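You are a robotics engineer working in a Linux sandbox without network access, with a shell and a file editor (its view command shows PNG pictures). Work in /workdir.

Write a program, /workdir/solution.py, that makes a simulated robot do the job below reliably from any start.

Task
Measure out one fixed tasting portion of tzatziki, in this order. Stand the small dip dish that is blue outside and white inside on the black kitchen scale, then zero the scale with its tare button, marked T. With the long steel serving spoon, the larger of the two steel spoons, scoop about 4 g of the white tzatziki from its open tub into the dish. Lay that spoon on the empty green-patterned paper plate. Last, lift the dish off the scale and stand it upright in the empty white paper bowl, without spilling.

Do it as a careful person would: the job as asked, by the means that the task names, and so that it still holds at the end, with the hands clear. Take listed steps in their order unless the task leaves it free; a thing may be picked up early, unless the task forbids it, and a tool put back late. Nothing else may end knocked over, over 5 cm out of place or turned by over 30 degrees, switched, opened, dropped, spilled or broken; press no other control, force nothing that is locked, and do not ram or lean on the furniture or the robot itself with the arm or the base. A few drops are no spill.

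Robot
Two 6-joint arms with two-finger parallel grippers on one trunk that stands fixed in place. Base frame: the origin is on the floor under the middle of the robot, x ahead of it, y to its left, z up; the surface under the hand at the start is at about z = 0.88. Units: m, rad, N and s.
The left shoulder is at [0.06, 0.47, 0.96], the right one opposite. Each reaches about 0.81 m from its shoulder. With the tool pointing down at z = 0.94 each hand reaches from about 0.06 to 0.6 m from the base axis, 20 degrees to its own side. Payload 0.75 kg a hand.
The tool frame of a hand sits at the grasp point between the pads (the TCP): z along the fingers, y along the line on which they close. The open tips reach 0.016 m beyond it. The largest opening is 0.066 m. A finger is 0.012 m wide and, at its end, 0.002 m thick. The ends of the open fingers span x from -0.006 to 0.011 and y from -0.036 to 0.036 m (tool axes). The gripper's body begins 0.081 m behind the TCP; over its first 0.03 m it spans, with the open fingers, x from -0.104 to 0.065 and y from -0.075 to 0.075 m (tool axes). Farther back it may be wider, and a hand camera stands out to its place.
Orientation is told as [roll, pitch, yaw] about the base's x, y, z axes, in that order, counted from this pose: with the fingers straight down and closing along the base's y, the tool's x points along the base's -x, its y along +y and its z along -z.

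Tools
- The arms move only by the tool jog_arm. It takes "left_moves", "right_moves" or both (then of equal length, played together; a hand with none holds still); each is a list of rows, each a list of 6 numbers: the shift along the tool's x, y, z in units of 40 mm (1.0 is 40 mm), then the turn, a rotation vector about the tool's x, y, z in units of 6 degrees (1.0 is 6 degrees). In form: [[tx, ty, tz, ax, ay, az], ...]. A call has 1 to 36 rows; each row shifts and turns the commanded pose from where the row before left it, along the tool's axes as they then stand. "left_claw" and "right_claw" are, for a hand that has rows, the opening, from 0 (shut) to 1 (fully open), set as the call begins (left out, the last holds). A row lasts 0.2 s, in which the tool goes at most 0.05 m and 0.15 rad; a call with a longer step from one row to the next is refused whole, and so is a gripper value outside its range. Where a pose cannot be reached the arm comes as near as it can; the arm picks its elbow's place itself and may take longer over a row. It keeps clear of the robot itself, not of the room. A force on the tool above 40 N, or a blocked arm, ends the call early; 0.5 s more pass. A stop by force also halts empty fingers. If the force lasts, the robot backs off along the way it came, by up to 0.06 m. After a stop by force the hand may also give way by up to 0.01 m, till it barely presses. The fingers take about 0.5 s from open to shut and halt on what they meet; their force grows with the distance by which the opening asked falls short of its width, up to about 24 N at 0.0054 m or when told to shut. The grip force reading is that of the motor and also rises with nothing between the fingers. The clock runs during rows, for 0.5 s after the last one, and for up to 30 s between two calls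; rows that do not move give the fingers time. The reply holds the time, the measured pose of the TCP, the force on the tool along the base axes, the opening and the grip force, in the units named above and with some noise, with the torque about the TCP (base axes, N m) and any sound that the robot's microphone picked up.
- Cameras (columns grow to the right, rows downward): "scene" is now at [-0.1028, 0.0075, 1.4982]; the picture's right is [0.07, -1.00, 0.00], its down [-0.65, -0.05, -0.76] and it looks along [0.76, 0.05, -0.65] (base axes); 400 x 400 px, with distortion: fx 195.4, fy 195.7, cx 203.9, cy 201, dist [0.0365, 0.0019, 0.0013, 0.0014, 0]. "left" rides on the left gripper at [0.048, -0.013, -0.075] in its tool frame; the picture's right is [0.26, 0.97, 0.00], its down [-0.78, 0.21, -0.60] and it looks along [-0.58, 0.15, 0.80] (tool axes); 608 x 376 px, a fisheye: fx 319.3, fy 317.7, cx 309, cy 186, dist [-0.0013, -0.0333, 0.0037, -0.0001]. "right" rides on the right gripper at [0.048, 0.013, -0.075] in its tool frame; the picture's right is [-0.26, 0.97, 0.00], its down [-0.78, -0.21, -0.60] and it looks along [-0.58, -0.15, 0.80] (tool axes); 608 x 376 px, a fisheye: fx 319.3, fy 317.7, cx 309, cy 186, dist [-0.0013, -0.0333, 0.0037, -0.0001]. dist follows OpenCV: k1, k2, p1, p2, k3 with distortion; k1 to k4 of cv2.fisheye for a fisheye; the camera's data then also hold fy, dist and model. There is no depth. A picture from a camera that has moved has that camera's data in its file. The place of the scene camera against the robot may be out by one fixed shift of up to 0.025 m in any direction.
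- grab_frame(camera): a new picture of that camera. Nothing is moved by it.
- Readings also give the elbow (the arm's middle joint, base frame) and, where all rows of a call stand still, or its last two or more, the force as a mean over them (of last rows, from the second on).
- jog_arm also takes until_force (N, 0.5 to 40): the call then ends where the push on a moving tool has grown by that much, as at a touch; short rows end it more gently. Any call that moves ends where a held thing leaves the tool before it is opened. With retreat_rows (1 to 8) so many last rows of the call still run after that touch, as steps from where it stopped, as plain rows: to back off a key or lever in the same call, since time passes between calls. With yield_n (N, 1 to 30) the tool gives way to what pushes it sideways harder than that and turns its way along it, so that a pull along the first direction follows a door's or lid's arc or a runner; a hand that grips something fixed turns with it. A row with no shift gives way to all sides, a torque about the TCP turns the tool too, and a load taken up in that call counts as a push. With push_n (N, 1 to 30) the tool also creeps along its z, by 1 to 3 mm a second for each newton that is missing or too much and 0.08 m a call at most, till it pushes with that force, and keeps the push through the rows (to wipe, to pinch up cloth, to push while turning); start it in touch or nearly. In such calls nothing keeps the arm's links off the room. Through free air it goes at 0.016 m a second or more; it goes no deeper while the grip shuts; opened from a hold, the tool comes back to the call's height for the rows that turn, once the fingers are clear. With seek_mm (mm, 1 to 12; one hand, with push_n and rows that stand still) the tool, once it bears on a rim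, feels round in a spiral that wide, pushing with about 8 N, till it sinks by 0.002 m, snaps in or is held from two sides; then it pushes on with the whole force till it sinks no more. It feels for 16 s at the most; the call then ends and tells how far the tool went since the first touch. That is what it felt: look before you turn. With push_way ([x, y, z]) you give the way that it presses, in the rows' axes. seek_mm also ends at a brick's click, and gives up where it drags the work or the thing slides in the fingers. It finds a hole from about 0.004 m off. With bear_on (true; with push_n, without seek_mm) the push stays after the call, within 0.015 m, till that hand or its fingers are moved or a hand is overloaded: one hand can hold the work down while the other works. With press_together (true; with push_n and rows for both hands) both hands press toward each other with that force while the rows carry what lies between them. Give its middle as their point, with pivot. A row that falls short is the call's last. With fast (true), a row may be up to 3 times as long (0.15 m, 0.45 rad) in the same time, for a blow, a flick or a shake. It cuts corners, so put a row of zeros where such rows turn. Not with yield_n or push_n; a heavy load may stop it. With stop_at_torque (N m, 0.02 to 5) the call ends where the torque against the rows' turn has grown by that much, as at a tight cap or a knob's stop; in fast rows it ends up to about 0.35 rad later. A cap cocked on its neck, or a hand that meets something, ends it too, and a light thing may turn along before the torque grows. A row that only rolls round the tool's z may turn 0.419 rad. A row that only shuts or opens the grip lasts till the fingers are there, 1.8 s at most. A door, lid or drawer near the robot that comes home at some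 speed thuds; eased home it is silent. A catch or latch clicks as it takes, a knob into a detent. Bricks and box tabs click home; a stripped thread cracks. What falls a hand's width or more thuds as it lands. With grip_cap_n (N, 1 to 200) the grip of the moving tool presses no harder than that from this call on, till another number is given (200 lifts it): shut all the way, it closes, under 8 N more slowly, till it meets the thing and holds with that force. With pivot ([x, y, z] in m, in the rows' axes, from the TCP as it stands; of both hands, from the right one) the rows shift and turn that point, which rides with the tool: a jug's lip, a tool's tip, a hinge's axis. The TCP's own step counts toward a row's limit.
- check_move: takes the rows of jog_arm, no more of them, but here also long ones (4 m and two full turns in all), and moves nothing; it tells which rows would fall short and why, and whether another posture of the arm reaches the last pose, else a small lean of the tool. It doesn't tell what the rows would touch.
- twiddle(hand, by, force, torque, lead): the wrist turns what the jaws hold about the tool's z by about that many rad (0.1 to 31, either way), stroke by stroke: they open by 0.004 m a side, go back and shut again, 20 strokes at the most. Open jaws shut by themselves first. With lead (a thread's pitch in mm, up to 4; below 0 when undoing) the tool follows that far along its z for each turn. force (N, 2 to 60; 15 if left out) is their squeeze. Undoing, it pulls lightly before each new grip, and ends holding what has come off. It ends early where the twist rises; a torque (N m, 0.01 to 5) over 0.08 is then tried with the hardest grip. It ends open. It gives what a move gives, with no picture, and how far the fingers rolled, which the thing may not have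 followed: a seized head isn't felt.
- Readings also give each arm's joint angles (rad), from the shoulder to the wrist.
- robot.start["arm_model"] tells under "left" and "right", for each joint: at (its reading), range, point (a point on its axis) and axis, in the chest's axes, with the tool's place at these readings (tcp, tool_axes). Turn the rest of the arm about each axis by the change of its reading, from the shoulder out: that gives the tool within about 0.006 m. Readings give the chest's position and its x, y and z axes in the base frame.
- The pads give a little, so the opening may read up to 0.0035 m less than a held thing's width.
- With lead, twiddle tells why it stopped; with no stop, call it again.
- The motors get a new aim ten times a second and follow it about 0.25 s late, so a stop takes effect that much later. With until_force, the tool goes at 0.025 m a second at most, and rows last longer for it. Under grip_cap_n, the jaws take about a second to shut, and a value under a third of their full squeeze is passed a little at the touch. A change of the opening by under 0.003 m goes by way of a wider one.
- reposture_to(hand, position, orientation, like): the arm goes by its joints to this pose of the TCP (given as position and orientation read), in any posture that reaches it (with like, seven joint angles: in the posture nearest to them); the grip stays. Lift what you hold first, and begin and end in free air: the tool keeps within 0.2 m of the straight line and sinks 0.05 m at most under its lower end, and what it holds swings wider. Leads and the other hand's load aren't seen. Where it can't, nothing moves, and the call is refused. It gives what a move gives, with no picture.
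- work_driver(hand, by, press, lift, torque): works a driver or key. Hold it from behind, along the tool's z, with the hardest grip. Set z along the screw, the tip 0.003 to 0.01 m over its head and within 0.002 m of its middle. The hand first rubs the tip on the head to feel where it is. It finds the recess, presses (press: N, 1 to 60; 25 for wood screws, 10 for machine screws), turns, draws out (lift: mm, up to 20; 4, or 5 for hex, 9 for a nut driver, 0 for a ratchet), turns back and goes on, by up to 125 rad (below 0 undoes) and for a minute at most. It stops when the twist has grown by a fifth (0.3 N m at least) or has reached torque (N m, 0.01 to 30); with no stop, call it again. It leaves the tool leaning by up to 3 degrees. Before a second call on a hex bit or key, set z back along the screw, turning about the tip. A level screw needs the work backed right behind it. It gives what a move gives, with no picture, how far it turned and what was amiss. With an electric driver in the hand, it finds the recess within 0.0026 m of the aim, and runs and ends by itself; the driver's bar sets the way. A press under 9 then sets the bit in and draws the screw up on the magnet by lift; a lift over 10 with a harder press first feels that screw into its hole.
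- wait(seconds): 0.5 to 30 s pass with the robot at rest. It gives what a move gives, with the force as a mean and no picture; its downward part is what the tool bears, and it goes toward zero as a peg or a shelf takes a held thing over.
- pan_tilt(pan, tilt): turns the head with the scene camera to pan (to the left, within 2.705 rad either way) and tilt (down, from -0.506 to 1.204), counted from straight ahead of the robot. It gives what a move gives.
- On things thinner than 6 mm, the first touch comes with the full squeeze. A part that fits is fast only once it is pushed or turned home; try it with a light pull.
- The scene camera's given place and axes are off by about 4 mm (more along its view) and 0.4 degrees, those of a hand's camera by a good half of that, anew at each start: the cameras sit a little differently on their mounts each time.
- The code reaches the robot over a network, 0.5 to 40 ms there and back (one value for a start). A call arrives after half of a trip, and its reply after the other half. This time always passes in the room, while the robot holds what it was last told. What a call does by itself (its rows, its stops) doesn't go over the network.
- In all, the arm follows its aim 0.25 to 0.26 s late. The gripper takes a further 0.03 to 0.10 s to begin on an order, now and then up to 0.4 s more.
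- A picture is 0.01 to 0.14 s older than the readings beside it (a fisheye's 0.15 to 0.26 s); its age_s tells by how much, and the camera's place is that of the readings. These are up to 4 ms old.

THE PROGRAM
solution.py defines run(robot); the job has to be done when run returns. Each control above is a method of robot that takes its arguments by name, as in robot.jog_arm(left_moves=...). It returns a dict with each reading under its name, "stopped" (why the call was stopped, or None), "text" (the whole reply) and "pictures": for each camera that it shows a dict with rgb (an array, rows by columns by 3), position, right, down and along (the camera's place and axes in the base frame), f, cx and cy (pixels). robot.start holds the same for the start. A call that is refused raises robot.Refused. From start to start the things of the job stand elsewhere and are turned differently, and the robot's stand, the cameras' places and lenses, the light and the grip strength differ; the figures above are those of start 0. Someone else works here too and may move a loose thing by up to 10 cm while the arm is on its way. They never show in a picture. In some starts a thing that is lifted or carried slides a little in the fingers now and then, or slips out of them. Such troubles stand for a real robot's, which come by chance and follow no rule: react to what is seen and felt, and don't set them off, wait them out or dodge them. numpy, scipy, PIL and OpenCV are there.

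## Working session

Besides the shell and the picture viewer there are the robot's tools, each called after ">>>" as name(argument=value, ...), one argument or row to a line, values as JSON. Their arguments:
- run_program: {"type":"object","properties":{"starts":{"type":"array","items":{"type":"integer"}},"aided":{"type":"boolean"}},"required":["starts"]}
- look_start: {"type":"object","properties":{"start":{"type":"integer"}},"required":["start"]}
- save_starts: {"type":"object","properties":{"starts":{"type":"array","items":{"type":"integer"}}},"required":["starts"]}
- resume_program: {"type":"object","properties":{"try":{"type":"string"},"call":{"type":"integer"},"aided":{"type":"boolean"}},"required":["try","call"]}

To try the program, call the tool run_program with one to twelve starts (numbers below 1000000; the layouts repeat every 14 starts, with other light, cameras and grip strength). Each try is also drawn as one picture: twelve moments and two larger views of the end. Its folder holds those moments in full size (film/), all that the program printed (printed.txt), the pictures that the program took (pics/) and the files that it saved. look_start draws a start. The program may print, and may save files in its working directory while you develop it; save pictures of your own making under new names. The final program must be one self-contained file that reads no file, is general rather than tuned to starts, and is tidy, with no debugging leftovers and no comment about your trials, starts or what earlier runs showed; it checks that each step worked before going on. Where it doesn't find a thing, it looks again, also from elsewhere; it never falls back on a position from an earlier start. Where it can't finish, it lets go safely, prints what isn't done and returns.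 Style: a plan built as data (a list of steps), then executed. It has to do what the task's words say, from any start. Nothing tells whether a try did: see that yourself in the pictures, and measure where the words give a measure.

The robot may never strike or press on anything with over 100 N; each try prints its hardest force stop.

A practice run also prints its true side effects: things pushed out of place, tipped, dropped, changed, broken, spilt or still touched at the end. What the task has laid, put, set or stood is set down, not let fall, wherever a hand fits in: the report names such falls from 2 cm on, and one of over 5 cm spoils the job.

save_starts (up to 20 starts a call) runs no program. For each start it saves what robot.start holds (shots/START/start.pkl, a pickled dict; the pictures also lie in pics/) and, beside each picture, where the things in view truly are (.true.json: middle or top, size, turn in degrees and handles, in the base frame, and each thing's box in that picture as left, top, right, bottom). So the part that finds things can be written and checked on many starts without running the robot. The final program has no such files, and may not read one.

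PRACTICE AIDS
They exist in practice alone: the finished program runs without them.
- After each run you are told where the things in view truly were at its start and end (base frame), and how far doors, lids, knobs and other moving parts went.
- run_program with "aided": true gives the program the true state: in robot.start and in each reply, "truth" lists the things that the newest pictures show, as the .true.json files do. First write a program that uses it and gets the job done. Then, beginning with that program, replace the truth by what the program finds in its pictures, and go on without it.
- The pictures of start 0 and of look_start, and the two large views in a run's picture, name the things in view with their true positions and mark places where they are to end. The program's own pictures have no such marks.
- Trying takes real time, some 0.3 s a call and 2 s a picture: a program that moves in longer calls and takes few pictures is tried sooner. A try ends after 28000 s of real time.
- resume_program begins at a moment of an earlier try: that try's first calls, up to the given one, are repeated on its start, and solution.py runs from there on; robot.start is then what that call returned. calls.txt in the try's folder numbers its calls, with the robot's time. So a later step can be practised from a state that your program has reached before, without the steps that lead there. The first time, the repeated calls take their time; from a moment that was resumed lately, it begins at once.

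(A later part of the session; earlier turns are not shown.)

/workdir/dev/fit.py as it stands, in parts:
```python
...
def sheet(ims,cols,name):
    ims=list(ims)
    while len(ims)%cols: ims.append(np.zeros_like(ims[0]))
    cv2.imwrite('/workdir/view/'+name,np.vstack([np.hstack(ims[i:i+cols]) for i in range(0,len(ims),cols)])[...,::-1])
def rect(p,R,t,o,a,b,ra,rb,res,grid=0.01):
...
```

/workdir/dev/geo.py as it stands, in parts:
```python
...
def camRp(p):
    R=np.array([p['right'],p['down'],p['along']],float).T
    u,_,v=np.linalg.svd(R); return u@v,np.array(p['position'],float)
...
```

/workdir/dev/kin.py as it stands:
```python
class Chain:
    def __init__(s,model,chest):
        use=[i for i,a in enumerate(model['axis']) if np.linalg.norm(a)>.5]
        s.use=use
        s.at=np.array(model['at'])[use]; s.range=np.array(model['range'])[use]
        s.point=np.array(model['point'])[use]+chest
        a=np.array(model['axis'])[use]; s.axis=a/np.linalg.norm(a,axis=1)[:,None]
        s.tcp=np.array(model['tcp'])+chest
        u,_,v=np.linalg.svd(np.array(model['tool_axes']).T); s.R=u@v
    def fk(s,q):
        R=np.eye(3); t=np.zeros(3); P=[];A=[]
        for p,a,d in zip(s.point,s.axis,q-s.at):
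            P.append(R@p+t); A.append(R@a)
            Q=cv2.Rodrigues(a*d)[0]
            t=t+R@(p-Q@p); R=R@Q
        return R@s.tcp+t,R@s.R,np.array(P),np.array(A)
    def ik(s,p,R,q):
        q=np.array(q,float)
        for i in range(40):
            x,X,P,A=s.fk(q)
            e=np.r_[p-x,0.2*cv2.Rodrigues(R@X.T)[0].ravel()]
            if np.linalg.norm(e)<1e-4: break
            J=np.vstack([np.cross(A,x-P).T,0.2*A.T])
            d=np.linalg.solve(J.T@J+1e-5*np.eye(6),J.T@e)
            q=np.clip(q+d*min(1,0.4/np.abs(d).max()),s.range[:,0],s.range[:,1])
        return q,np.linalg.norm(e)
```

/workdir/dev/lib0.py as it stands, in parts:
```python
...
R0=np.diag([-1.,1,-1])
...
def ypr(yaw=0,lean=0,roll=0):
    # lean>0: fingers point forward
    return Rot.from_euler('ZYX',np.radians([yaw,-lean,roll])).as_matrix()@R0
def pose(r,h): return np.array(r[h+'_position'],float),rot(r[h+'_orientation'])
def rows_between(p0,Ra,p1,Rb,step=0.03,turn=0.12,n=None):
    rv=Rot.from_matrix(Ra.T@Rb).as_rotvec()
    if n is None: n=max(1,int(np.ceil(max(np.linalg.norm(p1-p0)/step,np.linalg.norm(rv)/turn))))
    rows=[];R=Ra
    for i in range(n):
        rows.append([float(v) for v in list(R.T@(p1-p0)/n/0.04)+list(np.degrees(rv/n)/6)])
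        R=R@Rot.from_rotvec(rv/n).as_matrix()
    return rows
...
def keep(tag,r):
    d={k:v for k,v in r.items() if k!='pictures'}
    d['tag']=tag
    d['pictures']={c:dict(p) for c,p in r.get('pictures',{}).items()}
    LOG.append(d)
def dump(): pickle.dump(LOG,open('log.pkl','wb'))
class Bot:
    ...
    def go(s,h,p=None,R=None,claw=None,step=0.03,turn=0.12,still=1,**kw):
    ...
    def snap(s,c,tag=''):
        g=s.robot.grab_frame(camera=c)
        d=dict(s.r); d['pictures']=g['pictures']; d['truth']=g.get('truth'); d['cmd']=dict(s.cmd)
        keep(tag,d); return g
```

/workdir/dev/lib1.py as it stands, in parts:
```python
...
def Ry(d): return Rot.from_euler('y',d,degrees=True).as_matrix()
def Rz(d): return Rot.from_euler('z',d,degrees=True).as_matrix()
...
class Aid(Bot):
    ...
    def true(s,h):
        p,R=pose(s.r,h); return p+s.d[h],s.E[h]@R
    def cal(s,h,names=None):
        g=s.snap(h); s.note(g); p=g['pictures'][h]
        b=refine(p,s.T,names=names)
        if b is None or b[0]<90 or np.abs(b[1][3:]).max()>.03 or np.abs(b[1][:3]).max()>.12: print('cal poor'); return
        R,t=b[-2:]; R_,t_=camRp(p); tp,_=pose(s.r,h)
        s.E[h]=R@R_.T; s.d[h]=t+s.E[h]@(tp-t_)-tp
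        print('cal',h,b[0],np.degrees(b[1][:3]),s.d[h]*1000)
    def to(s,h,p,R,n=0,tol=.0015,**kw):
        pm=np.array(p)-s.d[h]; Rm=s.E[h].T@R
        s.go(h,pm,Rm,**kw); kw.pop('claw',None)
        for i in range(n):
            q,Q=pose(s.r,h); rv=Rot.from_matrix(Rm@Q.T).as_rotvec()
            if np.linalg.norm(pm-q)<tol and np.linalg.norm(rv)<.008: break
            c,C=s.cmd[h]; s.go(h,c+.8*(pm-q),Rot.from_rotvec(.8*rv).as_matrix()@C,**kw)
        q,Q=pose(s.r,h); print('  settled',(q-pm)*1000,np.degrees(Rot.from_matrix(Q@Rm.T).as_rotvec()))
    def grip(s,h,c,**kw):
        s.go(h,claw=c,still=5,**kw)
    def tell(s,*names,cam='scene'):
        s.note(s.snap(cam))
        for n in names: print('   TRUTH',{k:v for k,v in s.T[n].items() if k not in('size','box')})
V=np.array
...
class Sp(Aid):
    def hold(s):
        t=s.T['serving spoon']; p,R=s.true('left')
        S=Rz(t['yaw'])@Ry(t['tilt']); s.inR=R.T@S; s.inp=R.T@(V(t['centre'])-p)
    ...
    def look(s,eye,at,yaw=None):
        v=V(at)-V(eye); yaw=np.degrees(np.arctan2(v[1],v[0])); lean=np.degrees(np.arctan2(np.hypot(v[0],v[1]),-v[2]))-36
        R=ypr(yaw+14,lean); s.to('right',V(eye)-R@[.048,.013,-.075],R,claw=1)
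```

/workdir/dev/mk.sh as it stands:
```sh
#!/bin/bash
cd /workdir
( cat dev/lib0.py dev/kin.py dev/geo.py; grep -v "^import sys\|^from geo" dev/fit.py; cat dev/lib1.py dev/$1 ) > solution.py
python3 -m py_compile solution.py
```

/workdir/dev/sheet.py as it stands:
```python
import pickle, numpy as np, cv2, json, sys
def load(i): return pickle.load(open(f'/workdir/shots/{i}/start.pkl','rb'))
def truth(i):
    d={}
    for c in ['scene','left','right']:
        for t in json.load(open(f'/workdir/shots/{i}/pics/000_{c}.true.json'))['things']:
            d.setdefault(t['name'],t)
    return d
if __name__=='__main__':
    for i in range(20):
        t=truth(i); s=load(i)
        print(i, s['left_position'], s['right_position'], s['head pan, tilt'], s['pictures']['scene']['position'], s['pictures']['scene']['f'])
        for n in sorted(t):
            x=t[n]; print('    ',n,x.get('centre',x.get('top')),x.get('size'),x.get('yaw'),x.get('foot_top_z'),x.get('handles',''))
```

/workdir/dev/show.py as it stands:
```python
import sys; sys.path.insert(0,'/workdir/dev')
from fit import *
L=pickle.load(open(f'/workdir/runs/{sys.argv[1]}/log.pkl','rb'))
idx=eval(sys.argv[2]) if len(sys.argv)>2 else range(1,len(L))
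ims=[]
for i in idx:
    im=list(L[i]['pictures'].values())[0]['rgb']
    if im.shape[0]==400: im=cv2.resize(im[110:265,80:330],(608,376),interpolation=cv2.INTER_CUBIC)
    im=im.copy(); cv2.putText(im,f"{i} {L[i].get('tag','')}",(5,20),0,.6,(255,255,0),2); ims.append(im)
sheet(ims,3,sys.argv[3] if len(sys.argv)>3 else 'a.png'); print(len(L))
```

>>> resume_program(
  try="011_start0",
  call=113,
  aided=true,
)

```text
start 0: the program ran to its end; ended at 176 s after 40 calls; force stops 0; side effects: none; picture: runs/014_start0/film.png
truly, at the start (base frame, m): dip dish middle [0.316, -0.06, 0.895], turned 111.0 degrees; kitchen scale pan top [0.548, -0.15, 0.898], turned -90.0 degrees; kitchen scale tare button middle [0.444, -0.205, 0.899], slid to -0.0 (shut 0.0, open 0.002); serving spoon middle [0.365, 0.133, 0.89], turned 0.0 degrees; tzatziki tub middle [0.544, 0.027, 0.914], turned -4.0 degrees; paper plate middle [0.368, 0.309, 0.891], turned 1.0 degrees; paper bowl middle [0.36, -0.29, 0.901], turned -90.0 degrees; kitchen scale middle [0.53, -0.15, 0.889], turned -90.0 degrees
truly, at the end (base frame, m): dip dish middle [0.542, -0.148, 0.913], turned 114.0 degrees; kitchen scale pan top [0.548, -0.15, 0.898], turned -90.0 degrees; kitchen scale tare button middle [0.444, -0.205, 0.899], slid to -0.0 (shut 0.0, open 0.002); serving spoon middle [0.345, 0.303, 0.903], turned -26.0 degrees; tzatziki tub middle [0.544, 0.027, 0.914], turned -4.0 degrees; paper plate middle [0.387, 0.3, 0.891], turned -3.0 degrees; paper bowl middle [0.366, -0.32, 0.901], turned -90.0 degrees; kitchen scale middle [0.53, -0.15, 0.889], turned -90.0 degrees
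truly, parts that move: kitchen scale tare button slides from 0 (shut) to 2 (open) mm: -0 at the start, -0 to -0 on the way, -0 at the end
 0.065 1.127] err mm [-22.8  30.3 -11.8] deg [-12.2 -12.4  -0.2] F [-14.3, 14.1, -11.6] w 0.0121 23.9
  settled [-12.492  16.689  -5.732] [-6.877 -7.018 -0.103]
   TRUTH {'name': 'serving spoon', 'centre': [0.482, 0.087, 1.078], 'yaw': -46.0, 'tilt': 50, 'foot_top_z': [0.967, 1.189], 'handles': [[0.465, 0.104, 1.107]]}
left t 159.7 to [0.42  0.137 1.042] err mm [  7.6  -2.3 -27.4] deg [-5.  -5.3 -0.6] F [12.1, -10.4, -2.4] w 0.0121 24.5
  settled [  7.603  -2.33  -27.417] [-5.023 -5.333 -0.555]
   TRUTH {'name': 'serving spoon', 'centre': [0.458, 0.109, 0.998], 'yaw': -45.0, 'tilt': 9, 'foot_top_z': [0.966, 1.03], 'handles': [[0.431, 0.136, 1.003]]}
left t 162.4 to [0.31  0.321 1.022] err mm [ 10.7  -7.4 -52.1] deg [-6.9 -6.1 -0.6] F [9.0, -9.9, -0.4] w 0.0121 24.1
left t 163.6 to [0.301 0.327 1.064] err mm [  3.7   1.1 -59.4] deg [-6.1 -6.3 -0. ] F [4.1, 1.6, -11.8] w 0.0121 23.5
  settled [ -4.839   7.058 -17.729] [-0.591 -1.37   0.514]
   TRUTH {'name': 'serving spoon', 'centre': [0.347, 0.311, 0.993], 'yaw': -21.0, 'tilt': 11, 'foot_top_z': [0.956, 1.029], 'handles': [[0.312, 0.324, 0.999]]}
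left t 166.2 to [0.308 0.322 0.942] err mm [ 26.  -20.5 -26.7] deg [ -9.2 -10.2  -0.5] F [-3.7, 1.3, 32.5] w 0.0106 24.2
left t 167.5 to [0.287 0.338 0.964] err mm [ 15.9  -8.8 -57.6] deg [-5.8 -6.2 -0. ] F [-0.9, -0.9, -7.6] w 0.0 20.0
left t 168.7 to [0.291 0.332 0.993] err mm [  9.7  -6.4 -59.9] deg [-6.1 -6.  -0.1] F [2.9, 0.9, -5.3] w 0.0 20.0
  settled [-7.208  3.864 -9.541] [ 0.001  0.596 -0.06 ]
   TRUTH {'name': 'serving spoon', 'centre': [0.34, 0.306, 0.934], 'yaw': -29.0, 'tilt': 93, 'foot_top_z': [0.884, 0.984], 'handles': [[0.307, 0.324, 0.94]]}
left t 171.0 to [0.291 0.332 0.965] err mm [ 17.8 -14.6 -46.7] deg [-7.3 -7.2 -0.3] F [0.7, -1.0, 7.4] w 0.0 20.3
   TRUTH {'name': 'serving spoon', 'centre': [0.349, 0.302, 0.92], 'yaw': -28.0, 'tilt': 94, 'foot_top_z': [0.878, 0.962], 'handles': [[0.315, 0.319, 0.924]]}
left t 173.8 to [0.291 0.332 0.965] err mm [ 17.8 -15.4 -46.2] deg [-7.7 -7.3 -0.5] F [0.5, -2.3, 2.2] w 0.03 0.0
   TRUTH {'name': 'serving spoon', 'centre': [0.345, 0.303, 0.903], 'yaw': -26.0, 'tilt': 15, 'foot_top_z': [0.871, 0.935], 'handles': [[0.312, 0.319, 0.907]]}
left t 176.0 to [0.271 0.332 1.085] err mm [  3.1   4.8 -61.5] deg [-6.  -6.4  0.2] F [5.3, -1.4, -9.8] w 0.03 0.0
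   TRUTH {'name': 'serving spoon', 'centre': [0.345, 0.303, 0.903], 'yaw': -26.0, 'tilt': 13, 'foot_top_z': [0.873, 0.934], 'handles': [[0.311, 0.319, 0.907]]}
```

```bash
cd /workdir; python3 dev/show.py 014_start0 "list(range(2,14))+[-1,-2,-3]"
```

```text
20
```

View /workdir/view/a.png

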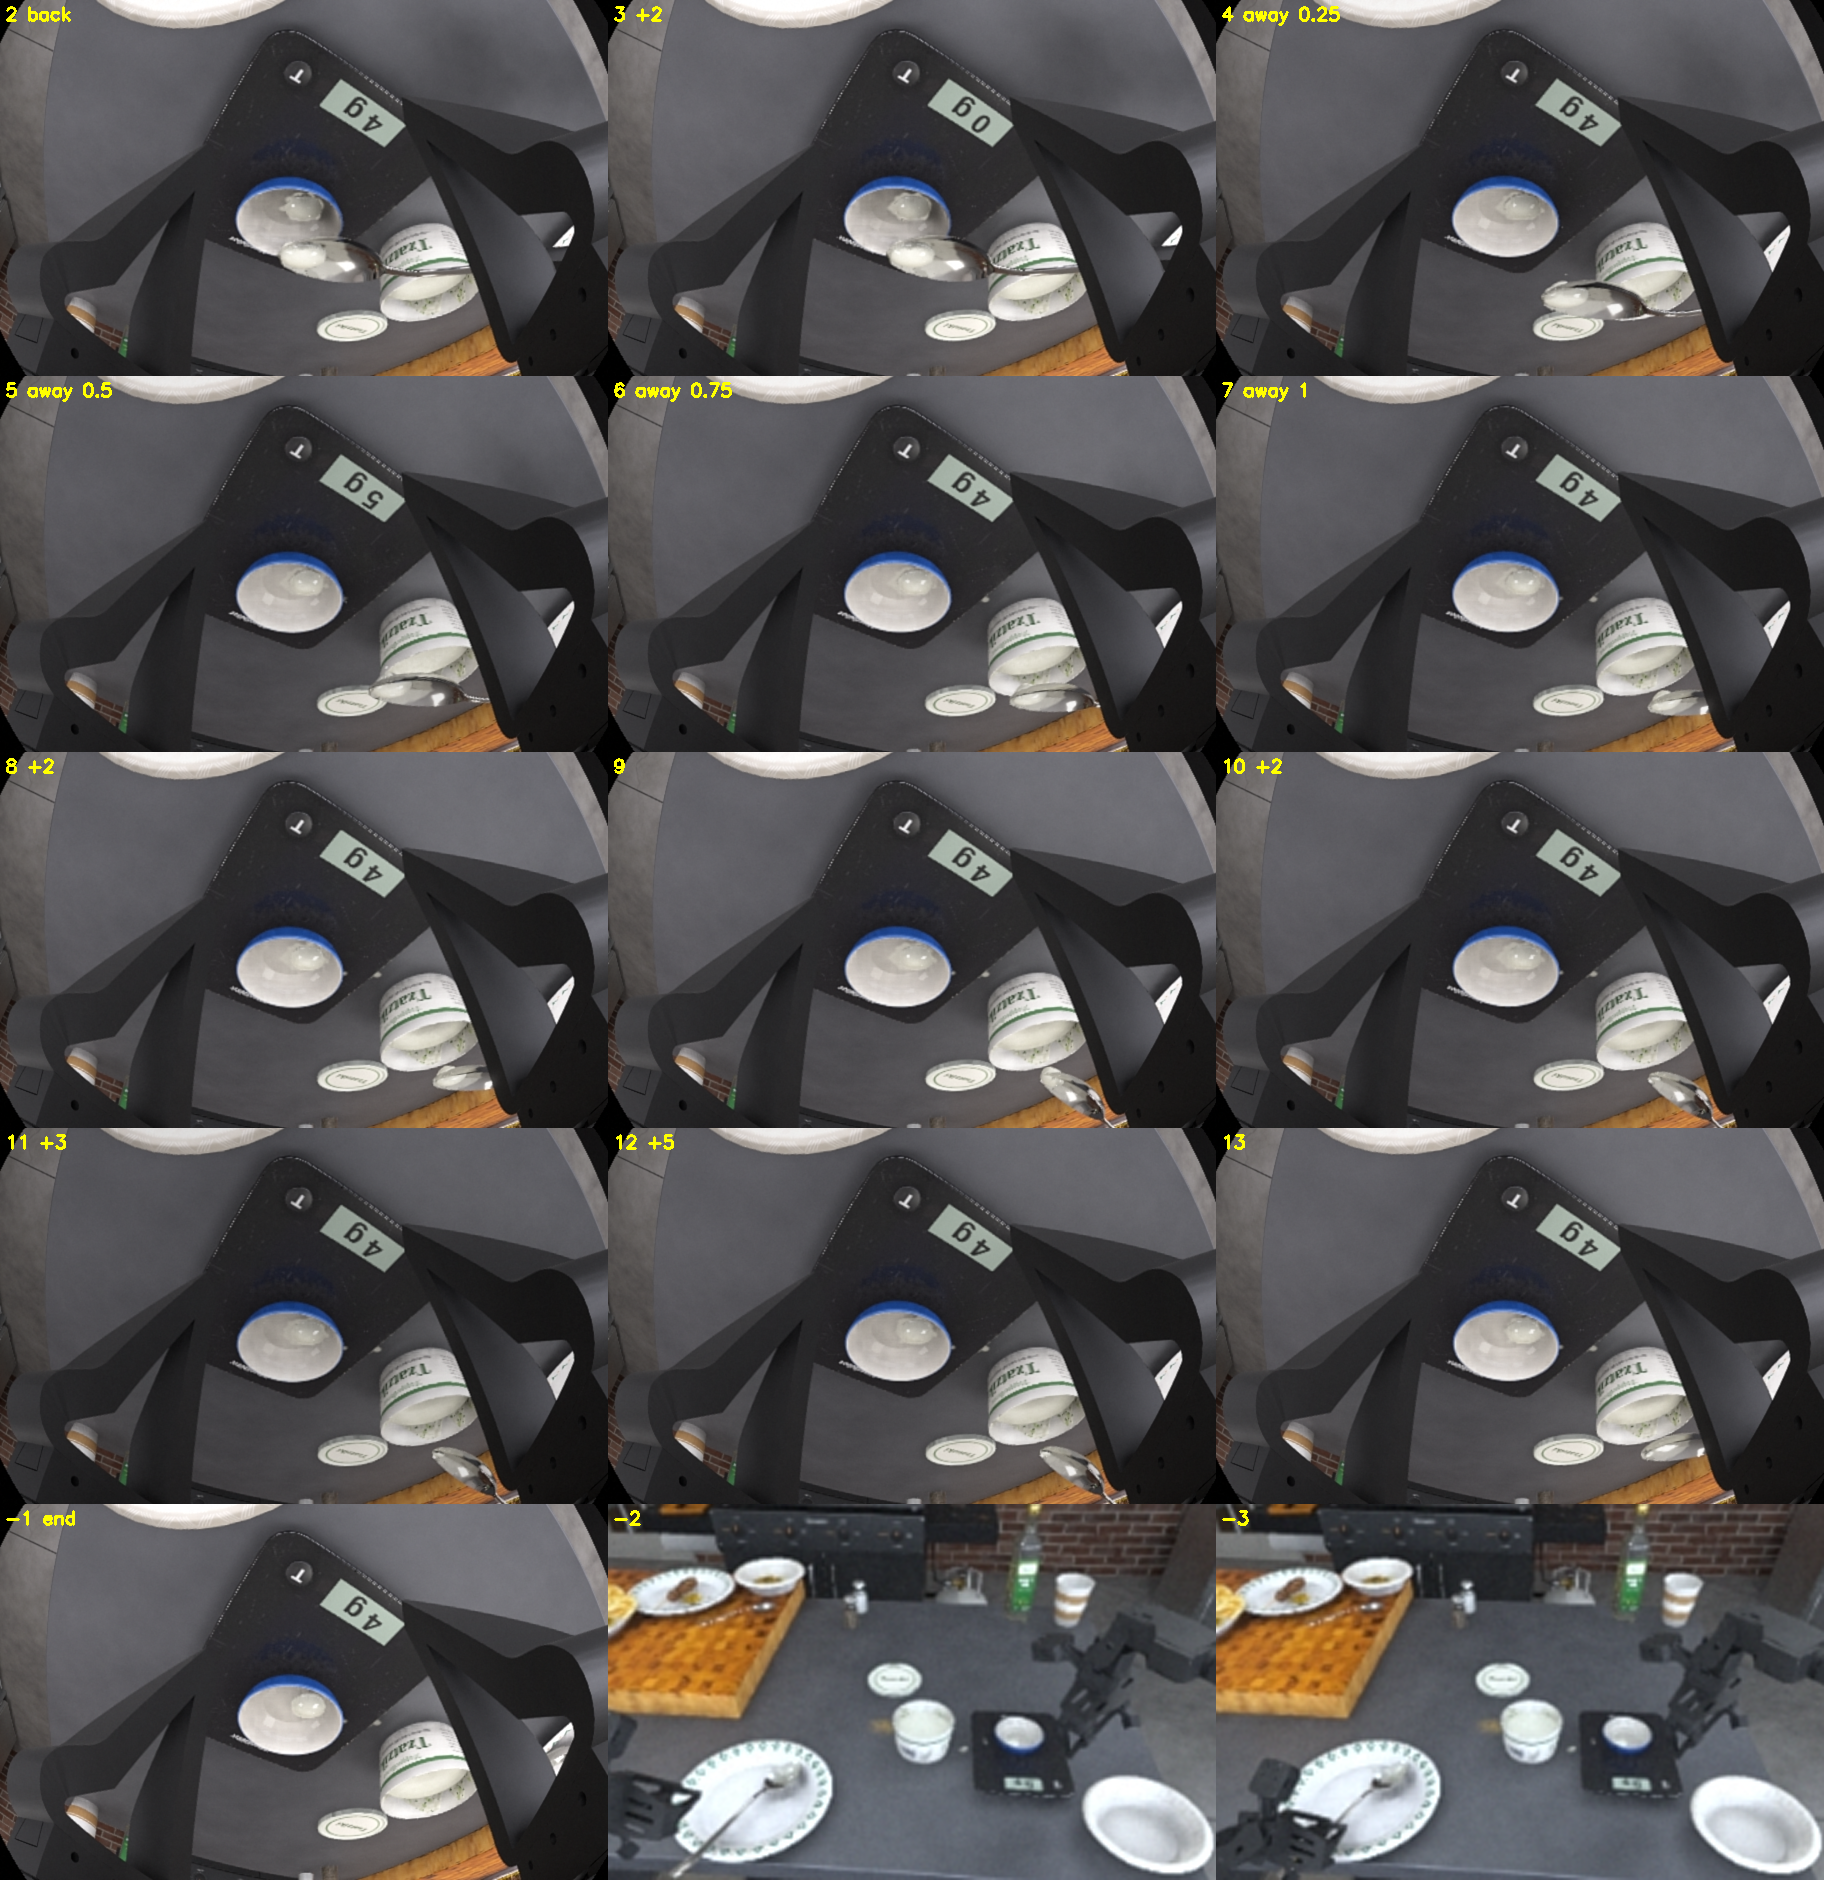

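```bash
cd /workdir; cat > dev/e9.py <<'EOF'
def run(robot):
    b=Sp(robot); T=b.T; keep('start',robot.start)
    try: body(b,T)
    finally: dump()
def rp(b,h,p,R):
    t=b.r['time']
    rpy=Rot.from_matrix(R@R0).as_euler('xyz')
    b.r=b.robot.reposture_to(hand=h,position=[float(v) for v in p],orientation=[float(v) for v in rpy],like=b.r[h+'_joint angles'])
    q,Q=pose(b.r,h); b.cmd[h]=(V(p),R)
    print('REPOSTURE',round(b.r['time']-t,1),(q-p)*1000,np.degrees(Rot.from_matrix(Q@R.T).as_rotvec()),b.r['text'][:150])
def body(b,T):
    rp(b,'right',V([0.3,-0.35,1.1]),ypr()); b.go('right'); rp(b,'right',V([0.3,-0.35,1.09]),ypr());  b.go('right'); b.tell()
    sp=V(T['serving spoon']['centre']); sp[2]=.88
    b.go('left',sp+[-.05,0,.15],ypr(0,10)); b.cal('left')
    b.look([sp[0]-.04,sp[1]-.24,1.05],[sp[0]-.04,sp[1],.98])
    corner=V([.0095,0,.016])
    for gx,lean in((-.04,50),(-.06,50),(-.08,55),(-.02,50)):
        b.tell(); t=T['serving spoon']; sp=V(t['centre']); sp[2]=.88; Z=Rz(t['yaw'])
        print('=====',gx,lean,t)
        G=Z@ypr(0,lean)
        g=sp+Z@V([gx,0,0])-G@corner
        b.to('left',g+[0,0,.05],G,claw=.45,n=1)
        b.to('left',g+[0,0,.012],G,n=3,step=.015)
        c,C=b.cmd['left']
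        r=b.robot.jog_arm(left_moves=rows_between(c,C,c+[0,0,-.025],C,step=.002),until_force=5); b.r=r
        b.cmd['left']=pose(r,'left'); g=b.true('left')[0]
        b.grip('left',0); b.snap('right',f'{gx} shut')
        b.to('left',g+[0,0,.03],G,step=.01); b.tell('serving spoon',cam='right')
        b.to('left',g+[0,0,.13],G,step=.015,n=1); b.tell('serving spoon',cam='right'); b.snap('left')
        c,C=b.cmd['left']
        for k in range(2):
            b.go('left',c+[0,0,.04],C,step=.045,still=0); b.go('left',c,C,step=.045,still=0)
        b.r=b.robot.wait(seconds=5); b.tell('serving spoon',cam='right'); b.hold(); print('IN HAND',b.inp*1000,b.inR[:,0],b.r['left_width'])
        b.to('left',g+[0,0,.012],G,step=.008,n=2); b.to('left',g+[0,0,.003],G,step=.004,n=1)
        b.grip('left',.45); b.to('left',g+[0,0,.08],G)
EOF
dev/mk.sh e9.py
```

```text
(no output)
```

>>> run_program(
  starts=[0],
  aided=true,
)

```text
start 0: the program ran to its end; ended at 147 s after 119 calls; force stops 0; side effects: none; picture: runs/015_start0/film.png
truly, at the start (base frame, m): dip dish middle [0.316, -0.06, 0.895], turned 111.0 degrees; kitchen scale pan top [0.548, -0.15, 0.898], turned -90.0 degrees; kitchen scale tare button middle [0.444, -0.205, 0.899], slid to -0.0 (shut 0.0, open 0.002); serving spoon middle [0.365, 0.133, 0.89], turned 0.0 degrees; tzatziki tub middle [0.544, 0.027, 0.914], turned -4.0 degrees; paper plate middle [0.368, 0.309, 0.891], turned 1.0 degrees; paper bowl middle [0.36, -0.29, 0.901], turned -90.0 degrees; kitchen scale middle [0.53, -0.15, 0.889], turned -90.0 degrees
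truly, at the end (base frame, m): dip dish middle [0.316, -0.06, 0.895], turned 111.0 degrees; kitchen scale pan top [0.548, -0.15, 0.898], turned -90.0 degrees; kitchen scale tare button middle [0.444, -0.205, 0.899], slid to -0.0 (shut 0.0, open 0.002); serving spoon middle [0.304, 0.118, 0.884], turned 7.0 degrees; tzatziki tub middle [0.544, 0.027, 0.914], turned -4.0 degrees; paper plate middle [0.368, 0.309, 0.891], turned 1.0 degrees; paper bowl middle [0.36, -0.29, 0.901], turned -90.0 degrees; kitchen scale middle [0.53, -0.15, 0.889], turned -90.0 degrees
truly, parts that move: kitchen scale tare button slides from 0 (shut) to 2 (open) mm: -0 at the start, -0 to -0 on the way, -0 at the end
-0.127] [-0.22  -0.264 -0.259]
left t 121.9 to [0.286 0.102 0.904] err mm [0.2 0.2 0.5] deg [ 0.1 -0.1  0.1] F [-0.3, 4.4, -1.0] w 0.0102 23.9
left t 123.5 to [0.286 0.102 0.934] err mm [ 0.   2.  -8.7] deg [ 2.   0.2 -0. ] F [0.4, 2.3, -9.9] w 0.0102 24.0
  settled [ 0.   2.  -8.7] [ 2.     0.176 -0.01 ]
   TRUTH {'name': 'serving spoon', 'centre': [0.312, 0.118, 0.903], 'yaw': 7.0, 'tilt': 8, 'foot_top_z': [0.874, 0.933], 'handles': [[0.275, 0.113, 0.908]]}
left t 125.7 to [0.286 0.102 1.034] err mm [  0.3  -1.2 -12.1] deg [1.8 0.3 0.2] F [1.7, 2.1, -9.8] w 0.0102 23.5
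left t 126.6 to [0.285 0.103 1.043] err mm [  0.1  -3.5 -11.7] deg [2.  0.6 0.4] F [0.8, 1.8, -9.8] w 0.0102 24.3
  settled [-0.1 -2.5 -2. ] [0.502 0.376 0.26 ]
   TRUTH {'name': 'serving spoon', 'centre': [0.309, 0.112, 1.005], 'yaw': 7.0, 'tilt': 21, 'foot_top_z': [0.947, 1.063], 'handles': [[0.274, 0.107, 1.018]]}
left t 127.4 to [0.285 0.103 1.083] err mm [  0.5  -3.8 -12.9] deg [1.9 0.5 0.2] F [0.5, 1.8, -9.4] w 0.0102 23.9
left t 128.1 to [0.285 0.103 1.043] err mm [-0.7 -2.7  6.7] deg [-0.1  0.6  0.4] F [0.5, -5.7, 5.7] w 0.0102 24.2
left t 128.8 to [0.285 0.103 1.083] err mm [ 0.5 -5.1 -9.6] deg [ 1.6  0.5 -0.1] F [-0.3, 3.3, -9.9] w 0.0102 24.4
left t 129.6 to [0.285 0.103 1.043] err mm [-0.2 -3.3  7.9] deg [-0.2  0.6  0.3] F [-0.2, -4.7, 4.2] w 0.0102 24.0
   TRUTH {'name': 'serving spoon', 'centre': [0.309, 0.112, 1.022], 'yaw': 6.0, 'tilt': 21, 'foot_top_z': [0.962, 1.082], 'handles': [[0.274, 0.108, 1.035]]}
IN HAND [ 5.915  0.521 32.139] [-0.332 -0.009  0.943] 0.0102
STOP stopped in row 17 (left hand): the held thing left the tool; the commanded pose is now the measured one
left t 140.2 to [0.286 0.102 0.917] err mm [ 0.7 -3.1  5.9] deg [-1.  -0.2  0.3] F [0.8, -4.9, 5.0] w 0.0 19.0
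left t 141.2 to [0.285 0.105 0.911] err mm [ 0.5 -2.5  6.5] deg [-1.  -0.2  0.1] F [0.0, -4.6, 5.7] w 0.0 19.2
  settled [-0.1 -0.1  2.1] [-0.188 -0.027 -0.168]
left t 142.3 to [0.286 0.102 0.907] err mm [ 0.6 -1.4  6.6] deg [-0.9 -0.3  0.2] F [0.1, -3.5, 5.1] w 0.0 18.8
left t 143.4 to [0.285 0.104 0.901] err mm [ 0.7 -2.4  6.3] deg [-1.  -0.3  0. ] F [-0.1, -0.9, 4.8] w 0.0 19.3
  settled [ 0.2 -1.3  1. ] [-0.293 -0.045 -0.132]
left t 145.4 to [0.285 0.104 0.901] err mm [ 0.1 -1.8  4.9] deg [-0.7 -0.   0.2] F [-1.0, 5.7, 2.7] w 0.03 0.1
left t 146.7 to [0.286 0.102 0.984] err mm [ 0.3 -0.6 -9.8] deg [ 1.5  0.3 -0.4] F [0.3, 2.6, -9.2] w 0.03 0.1
  settled [ 0.3 -0.6 -9.8] [ 1.48   0.336 -0.358]
```

```bash
cd /workdir; grep -h "=====\|TRUTH\|IN HAND\|REPOST\|STOP\|cal" runs/015_start0/printed.txt | cut -c1-220; python3 dev/show.py 015_start0 "[i for i in range(3,len(L)) if 'scene' not in L[i]['pictures']][:15]"
```

```text
REPOSTURE 1.2 [ 3.9  3.8 -7. ] [-0.517  0.974  0.119] time: 1.2
REPOSTURE 0.8 [ 2.5  1.9 -6.6] [-0.746  1.489  0.124] time: 2.9
cal left 208 [ 1.625  2.053 -0.097] [ 2.998  8.649 -1.665]
===== -0.04 50 {'name': 'serving spoon', 'centre': [0.365, 0.133, 0.89], 'size': [0.268, 0.057, 0.021], 'yaw': 0.0, 'tilt': 0, 'foot_top_z': [0.879, 0.902], 'handles': [[0.327, 0.133, 0.89]]}
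   TRUTH {'name': 'serving spoon', 'centre': [0.362, 0.14, 0.905], 'yaw': 1.0, 'tilt': 1, 'foot_top_z': [0.892, 0.918], 'handles': [[0.325, 0.14, 0.905]]}
   TRUTH {'name': 'serving spoon', 'centre': [0.362, 0.134, 1.014], 'yaw': 1.0, 'tilt': 1, 'foot_top_z': [1.001, 1.028], 'handles': [[0.325, 0.133, 1.015]]}
   TRUTH {'name': 'serving spoon', 'centre': [0.36, 0.135, 1.029], 'yaw': 1.0, 'tilt': 3, 'foot_top_z': [1.015, 1.043], 'handles': [[0.322, 0.134, 1.029]]}
IN HAND [-21.314   1.636  38.895] [-0.6    0.012  0.8  ] 0.0122
===== -0.06 50 {'name': 'serving spoon', 'centre': [0.364, 0.135, 0.89], 'size': [0.268, 0.057, 0.021], 'yaw': 1.0, 'tilt': 2, 'foot_top_z': [0.878, 0.903], 'handles': [[0.327, 0.134, 0.89]]}
   TRUTH {'name': 'serving spoon', 'centre': [0.361, 0.142, 0.901], 'yaw': 4.0, 'tilt': 8, 'foot_top_z': [0.873, 0.929], 'handles': [[0.324, 0.14, 0.905]]}
   TRUTH {'name': 'serving spoon', 'centre': [0.345, 0.138, 0.972], 'yaw': 4.0, 'tilt': 46, 'foot_top_z': [0.868, 1.077], 'handles': [[0.318, 0.136, 0.999]]}
   TRUTH {'name': 'serving spoon', 'centre': [0.341, 0.136, 0.981], 'yaw': 1.0, 'tilt': 51, 'foot_top_z': [0.87, 1.092], 'handles': [[0.317, 0.136, 1.01]]}
IN HAND [15.395  2.216 69.924] [0.198 0.025 0.98 ] 0.0142
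===== -0.08 55 {'name': 'serving spoon', 'centre': [0.362, 0.14, 0.89], 'size': [0.268, 0.057, 0.021], 'yaw': 4.0, 'tilt': 1, 'foot_top_z': [0.878, 0.902], 'handles': [[0.324, 0.137, 0.889]]}
   TRUTH {'name': 'serving spoon', 'centre': [0.36, 0.148, 0.901], 'yaw': 5.0, 'tilt': 7, 'foot_top_z': [0.874, 0.927], 'handles': [[0.323, 0.145, 0.904]]}
STOP stopped in row 8 (left hand): the held thing left the tool; the commanded pose is now the measured one
   TRUTH {'name': 'serving spoon', 'centre': [0.312, 0.123, 0.886], 'yaw': 4.0, 'tilt': 11, 'foot_top_z': [0.863, 0.909], 'handles': [[0.275, 0.12, 0.883]]}
   TRUTH {'name': 'serving spoon', 'centre': [0.312, 0.123, 0.886], 'yaw': 4.0, 'tilt': 11, 'foot_top_z': [0.863, 0.909], 'handles': [[0.275, 0.12, 0.883]]}
IN HAND [ 93.35  -14.193 110.494] [-0.409 -0.002  0.913] 0.0
===== -0.02 50 {'name': 'serving spoon', 'centre': [0.314, 0.113, 0.886], 'size': [0.268, 0.057, 0.021], 'yaw': 7.0, 'tilt': 3, 'foot_top_z': [0.867, 0.905], 'handles': [[0.277, 0.109, 0.883]]}
   TRUTH {'name': 'serving spoon', 'centre': [0.312, 0.118, 0.903], 'yaw': 7.0, 'tilt': 8, 'foot_top_z': [0.874, 0.933], 'handles': [[0.275, 0.113, 0.908]]}
   TRUTH {'name': 'serving spoon', 'centre': [0.309, 0.112, 1.005], 'yaw': 7.0, 'tilt': 21, 'foot_top_z': [0.947, 1.063], 'handles': [[0.274, 0.107, 1.018]]}
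   TRUTH {'name': 'serving spoon', 'centre': [0.309, 0.112, 1.022], 'yaw': 6.0, 'tilt': 21, 'foot_top_z': [0.962, 1.082], 'handles': [[0.274, 0.108, 1.035]]}
IN HAND [ 5.915  0.521 32.139] [-0.332 -0.009  0.943] 0.0102
STOP stopped in row 17 (left hand): the held thing left the tool; the commanded pose is now the measured one
27
```

View /workdir/view/a.png

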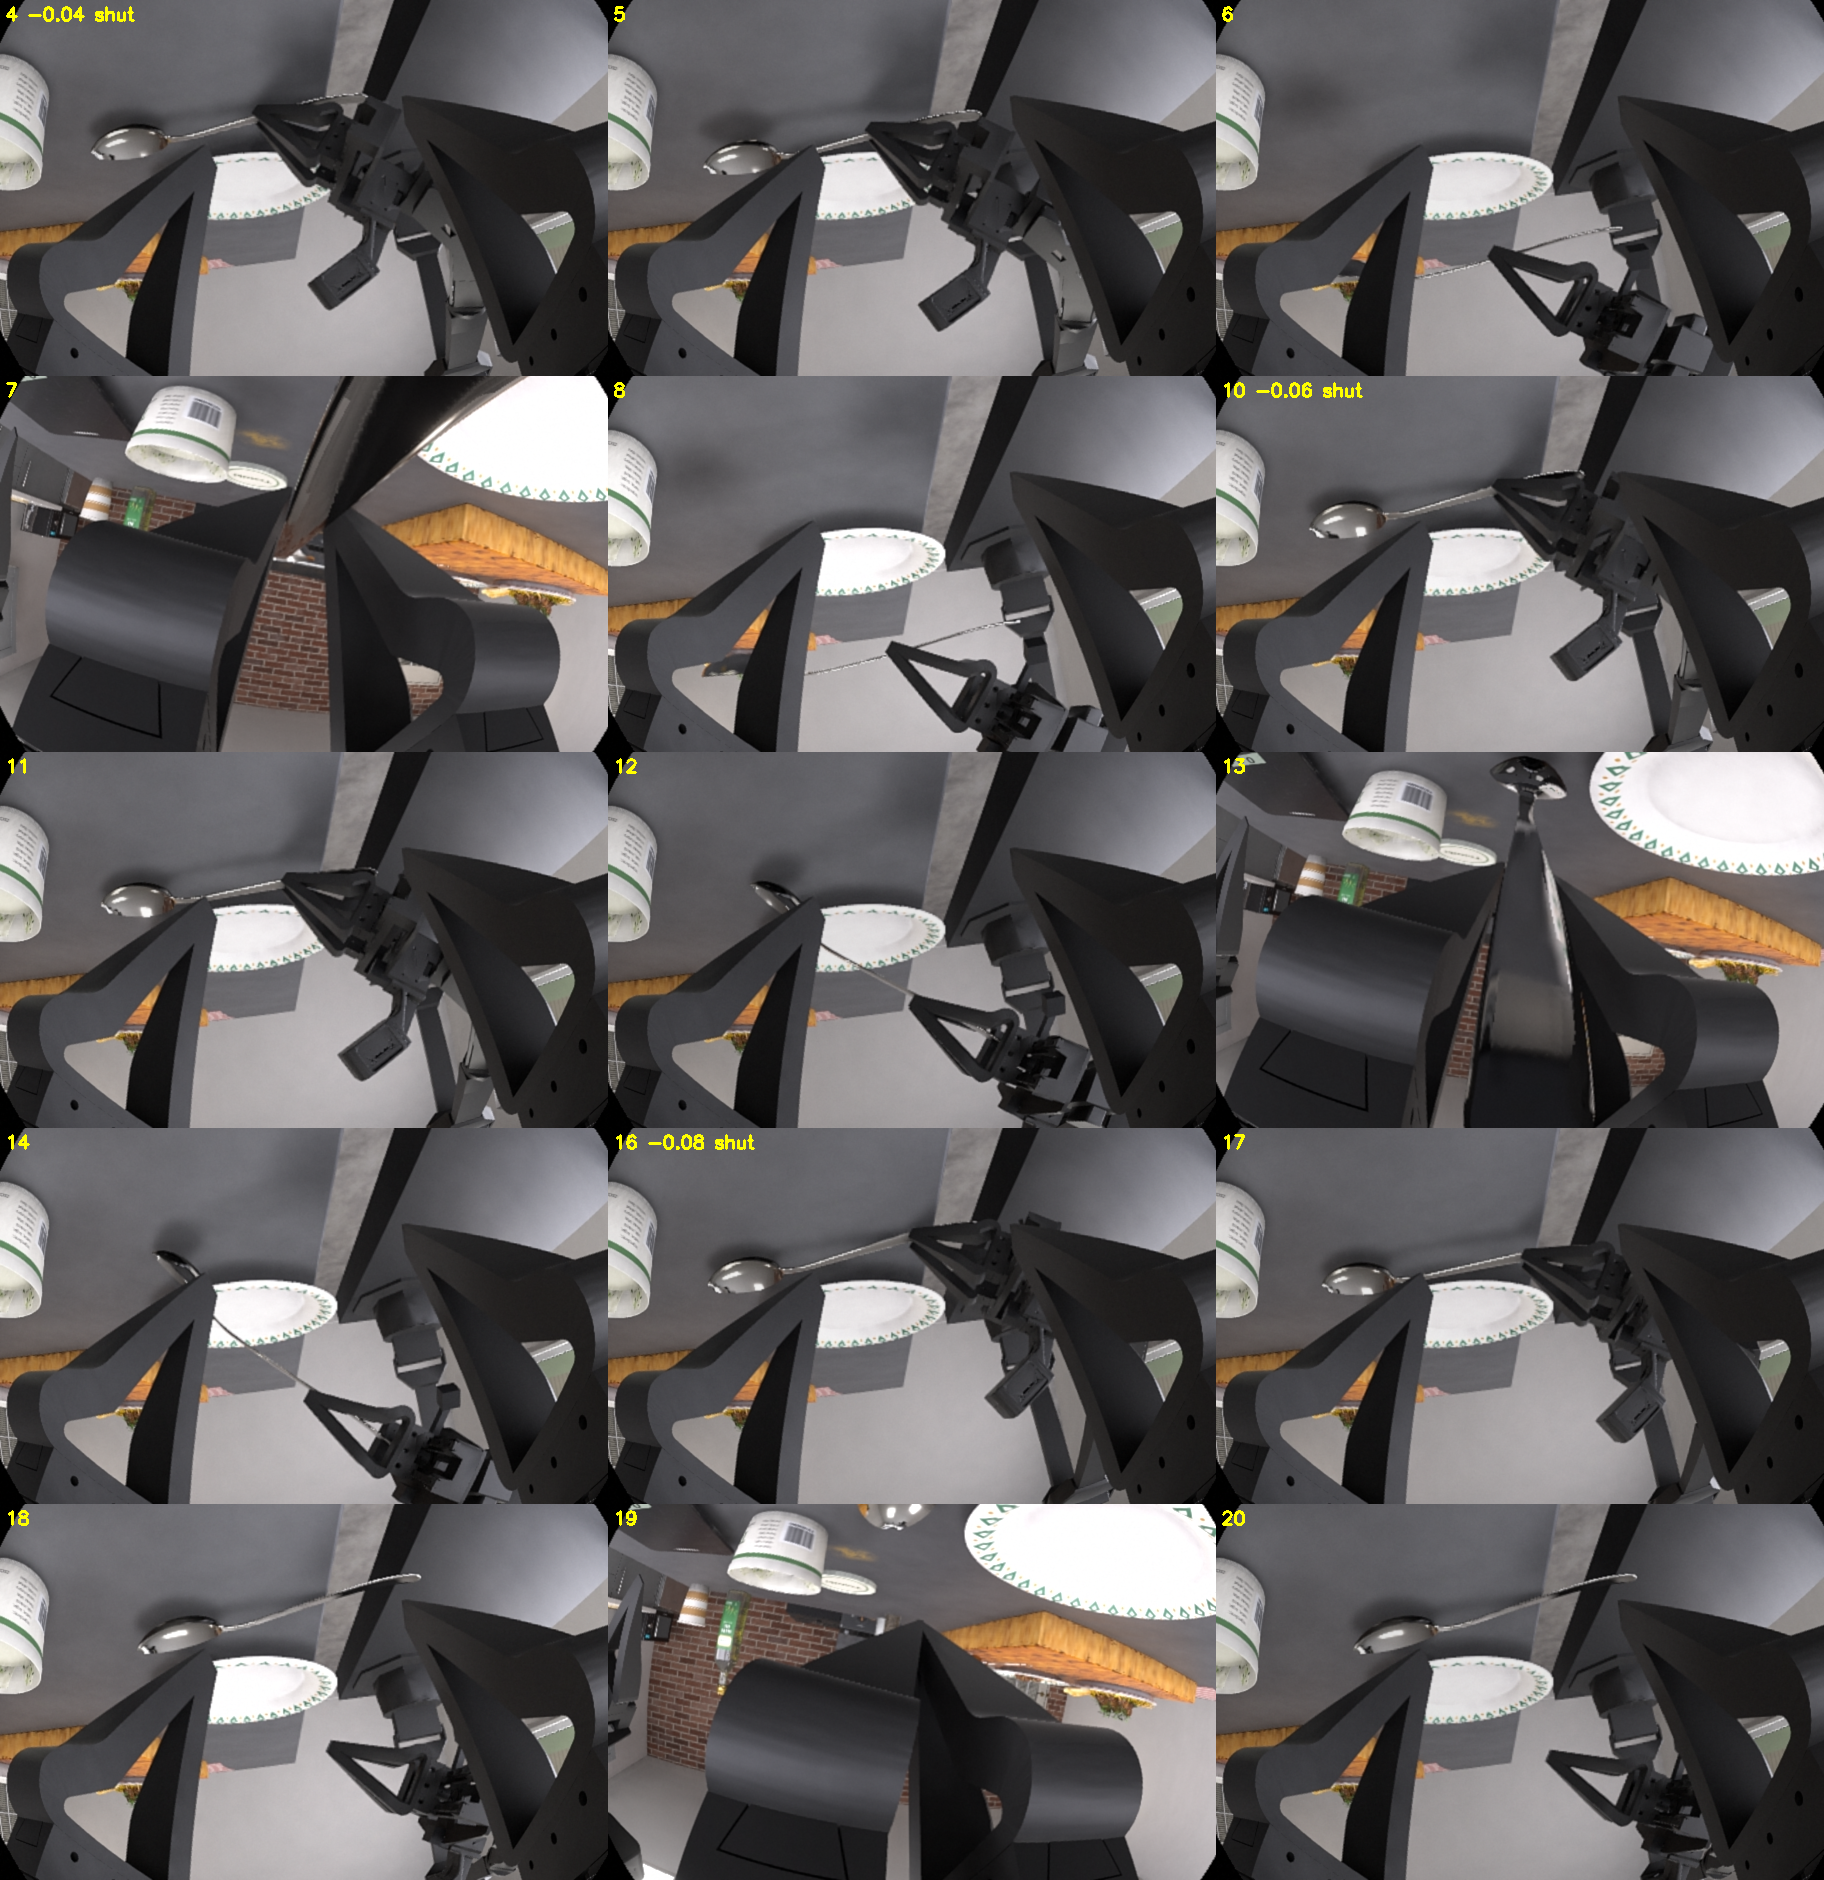

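```bash
cd /workdir; cat > /tmp/p.py <<'EOF'
import sys; sys.path.insert(0,'/workdir/dev')
from fit import *
from sheet import load,truth
ims=[]
for i in (0,1,10,11):
    p=load(i)['pictures']['scene']; R,t=camRp(p)
    im=rect(p,R,t,[0,0,.88],[0,-1,0],[1,0,0],(-.6,.6),(-.05,.75),.0015,grid=.05); ims.append(im)
sheet(ims,2,'a.png')
EOF
python3 /tmp/p.py
cat > dev/e10.py <<'EOF'
def run(robot):
    b=Sp(robot); T=b.T; keep('start',robot.start)
    try: body(b,T)
    finally: dump()
def flat(yaw,dip,side):
    # z forward and down by dip; side=+1: camera (tool x) to the left
    z=V([1.,0,0]); x=V([0,side,0.]); return Rz(yaw)@Ry(dip)@np.stack([x,np.cross(z,x),z],1)
def body(b,T):
    b.go('right',[0.3,-0.35,1.1],ypr()); b.tell()
    sp=V(T['serving spoon']['centre']); sp[2]=.882
    for side in (1,-1):
        for yaw in (0,-30):
          for a in (5,15,25):
            R=flat(yaw,a,side); p=sp+[-.118,0,0]; c,C=b.cmd['left']
            rows=rows_between(c,C,p+[0,0,.1],R,n=6)+rows_between(p+[0,0,.1],R,p,R,n=5)
            r=b.robot.check_move(left_moves=rows); print(side,yaw,a,r['text'][:260].replace('\n',' '))
    b.go('right',[0.17,-0.2,1.05],ypr(60,20)); b.snap('right')
    b.go('right',[0.2,-0.15,1.0],ypr(90,30)); b.snap('right')
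EOF
dev/mk.sh e10.py
```

```text
(no output)
```

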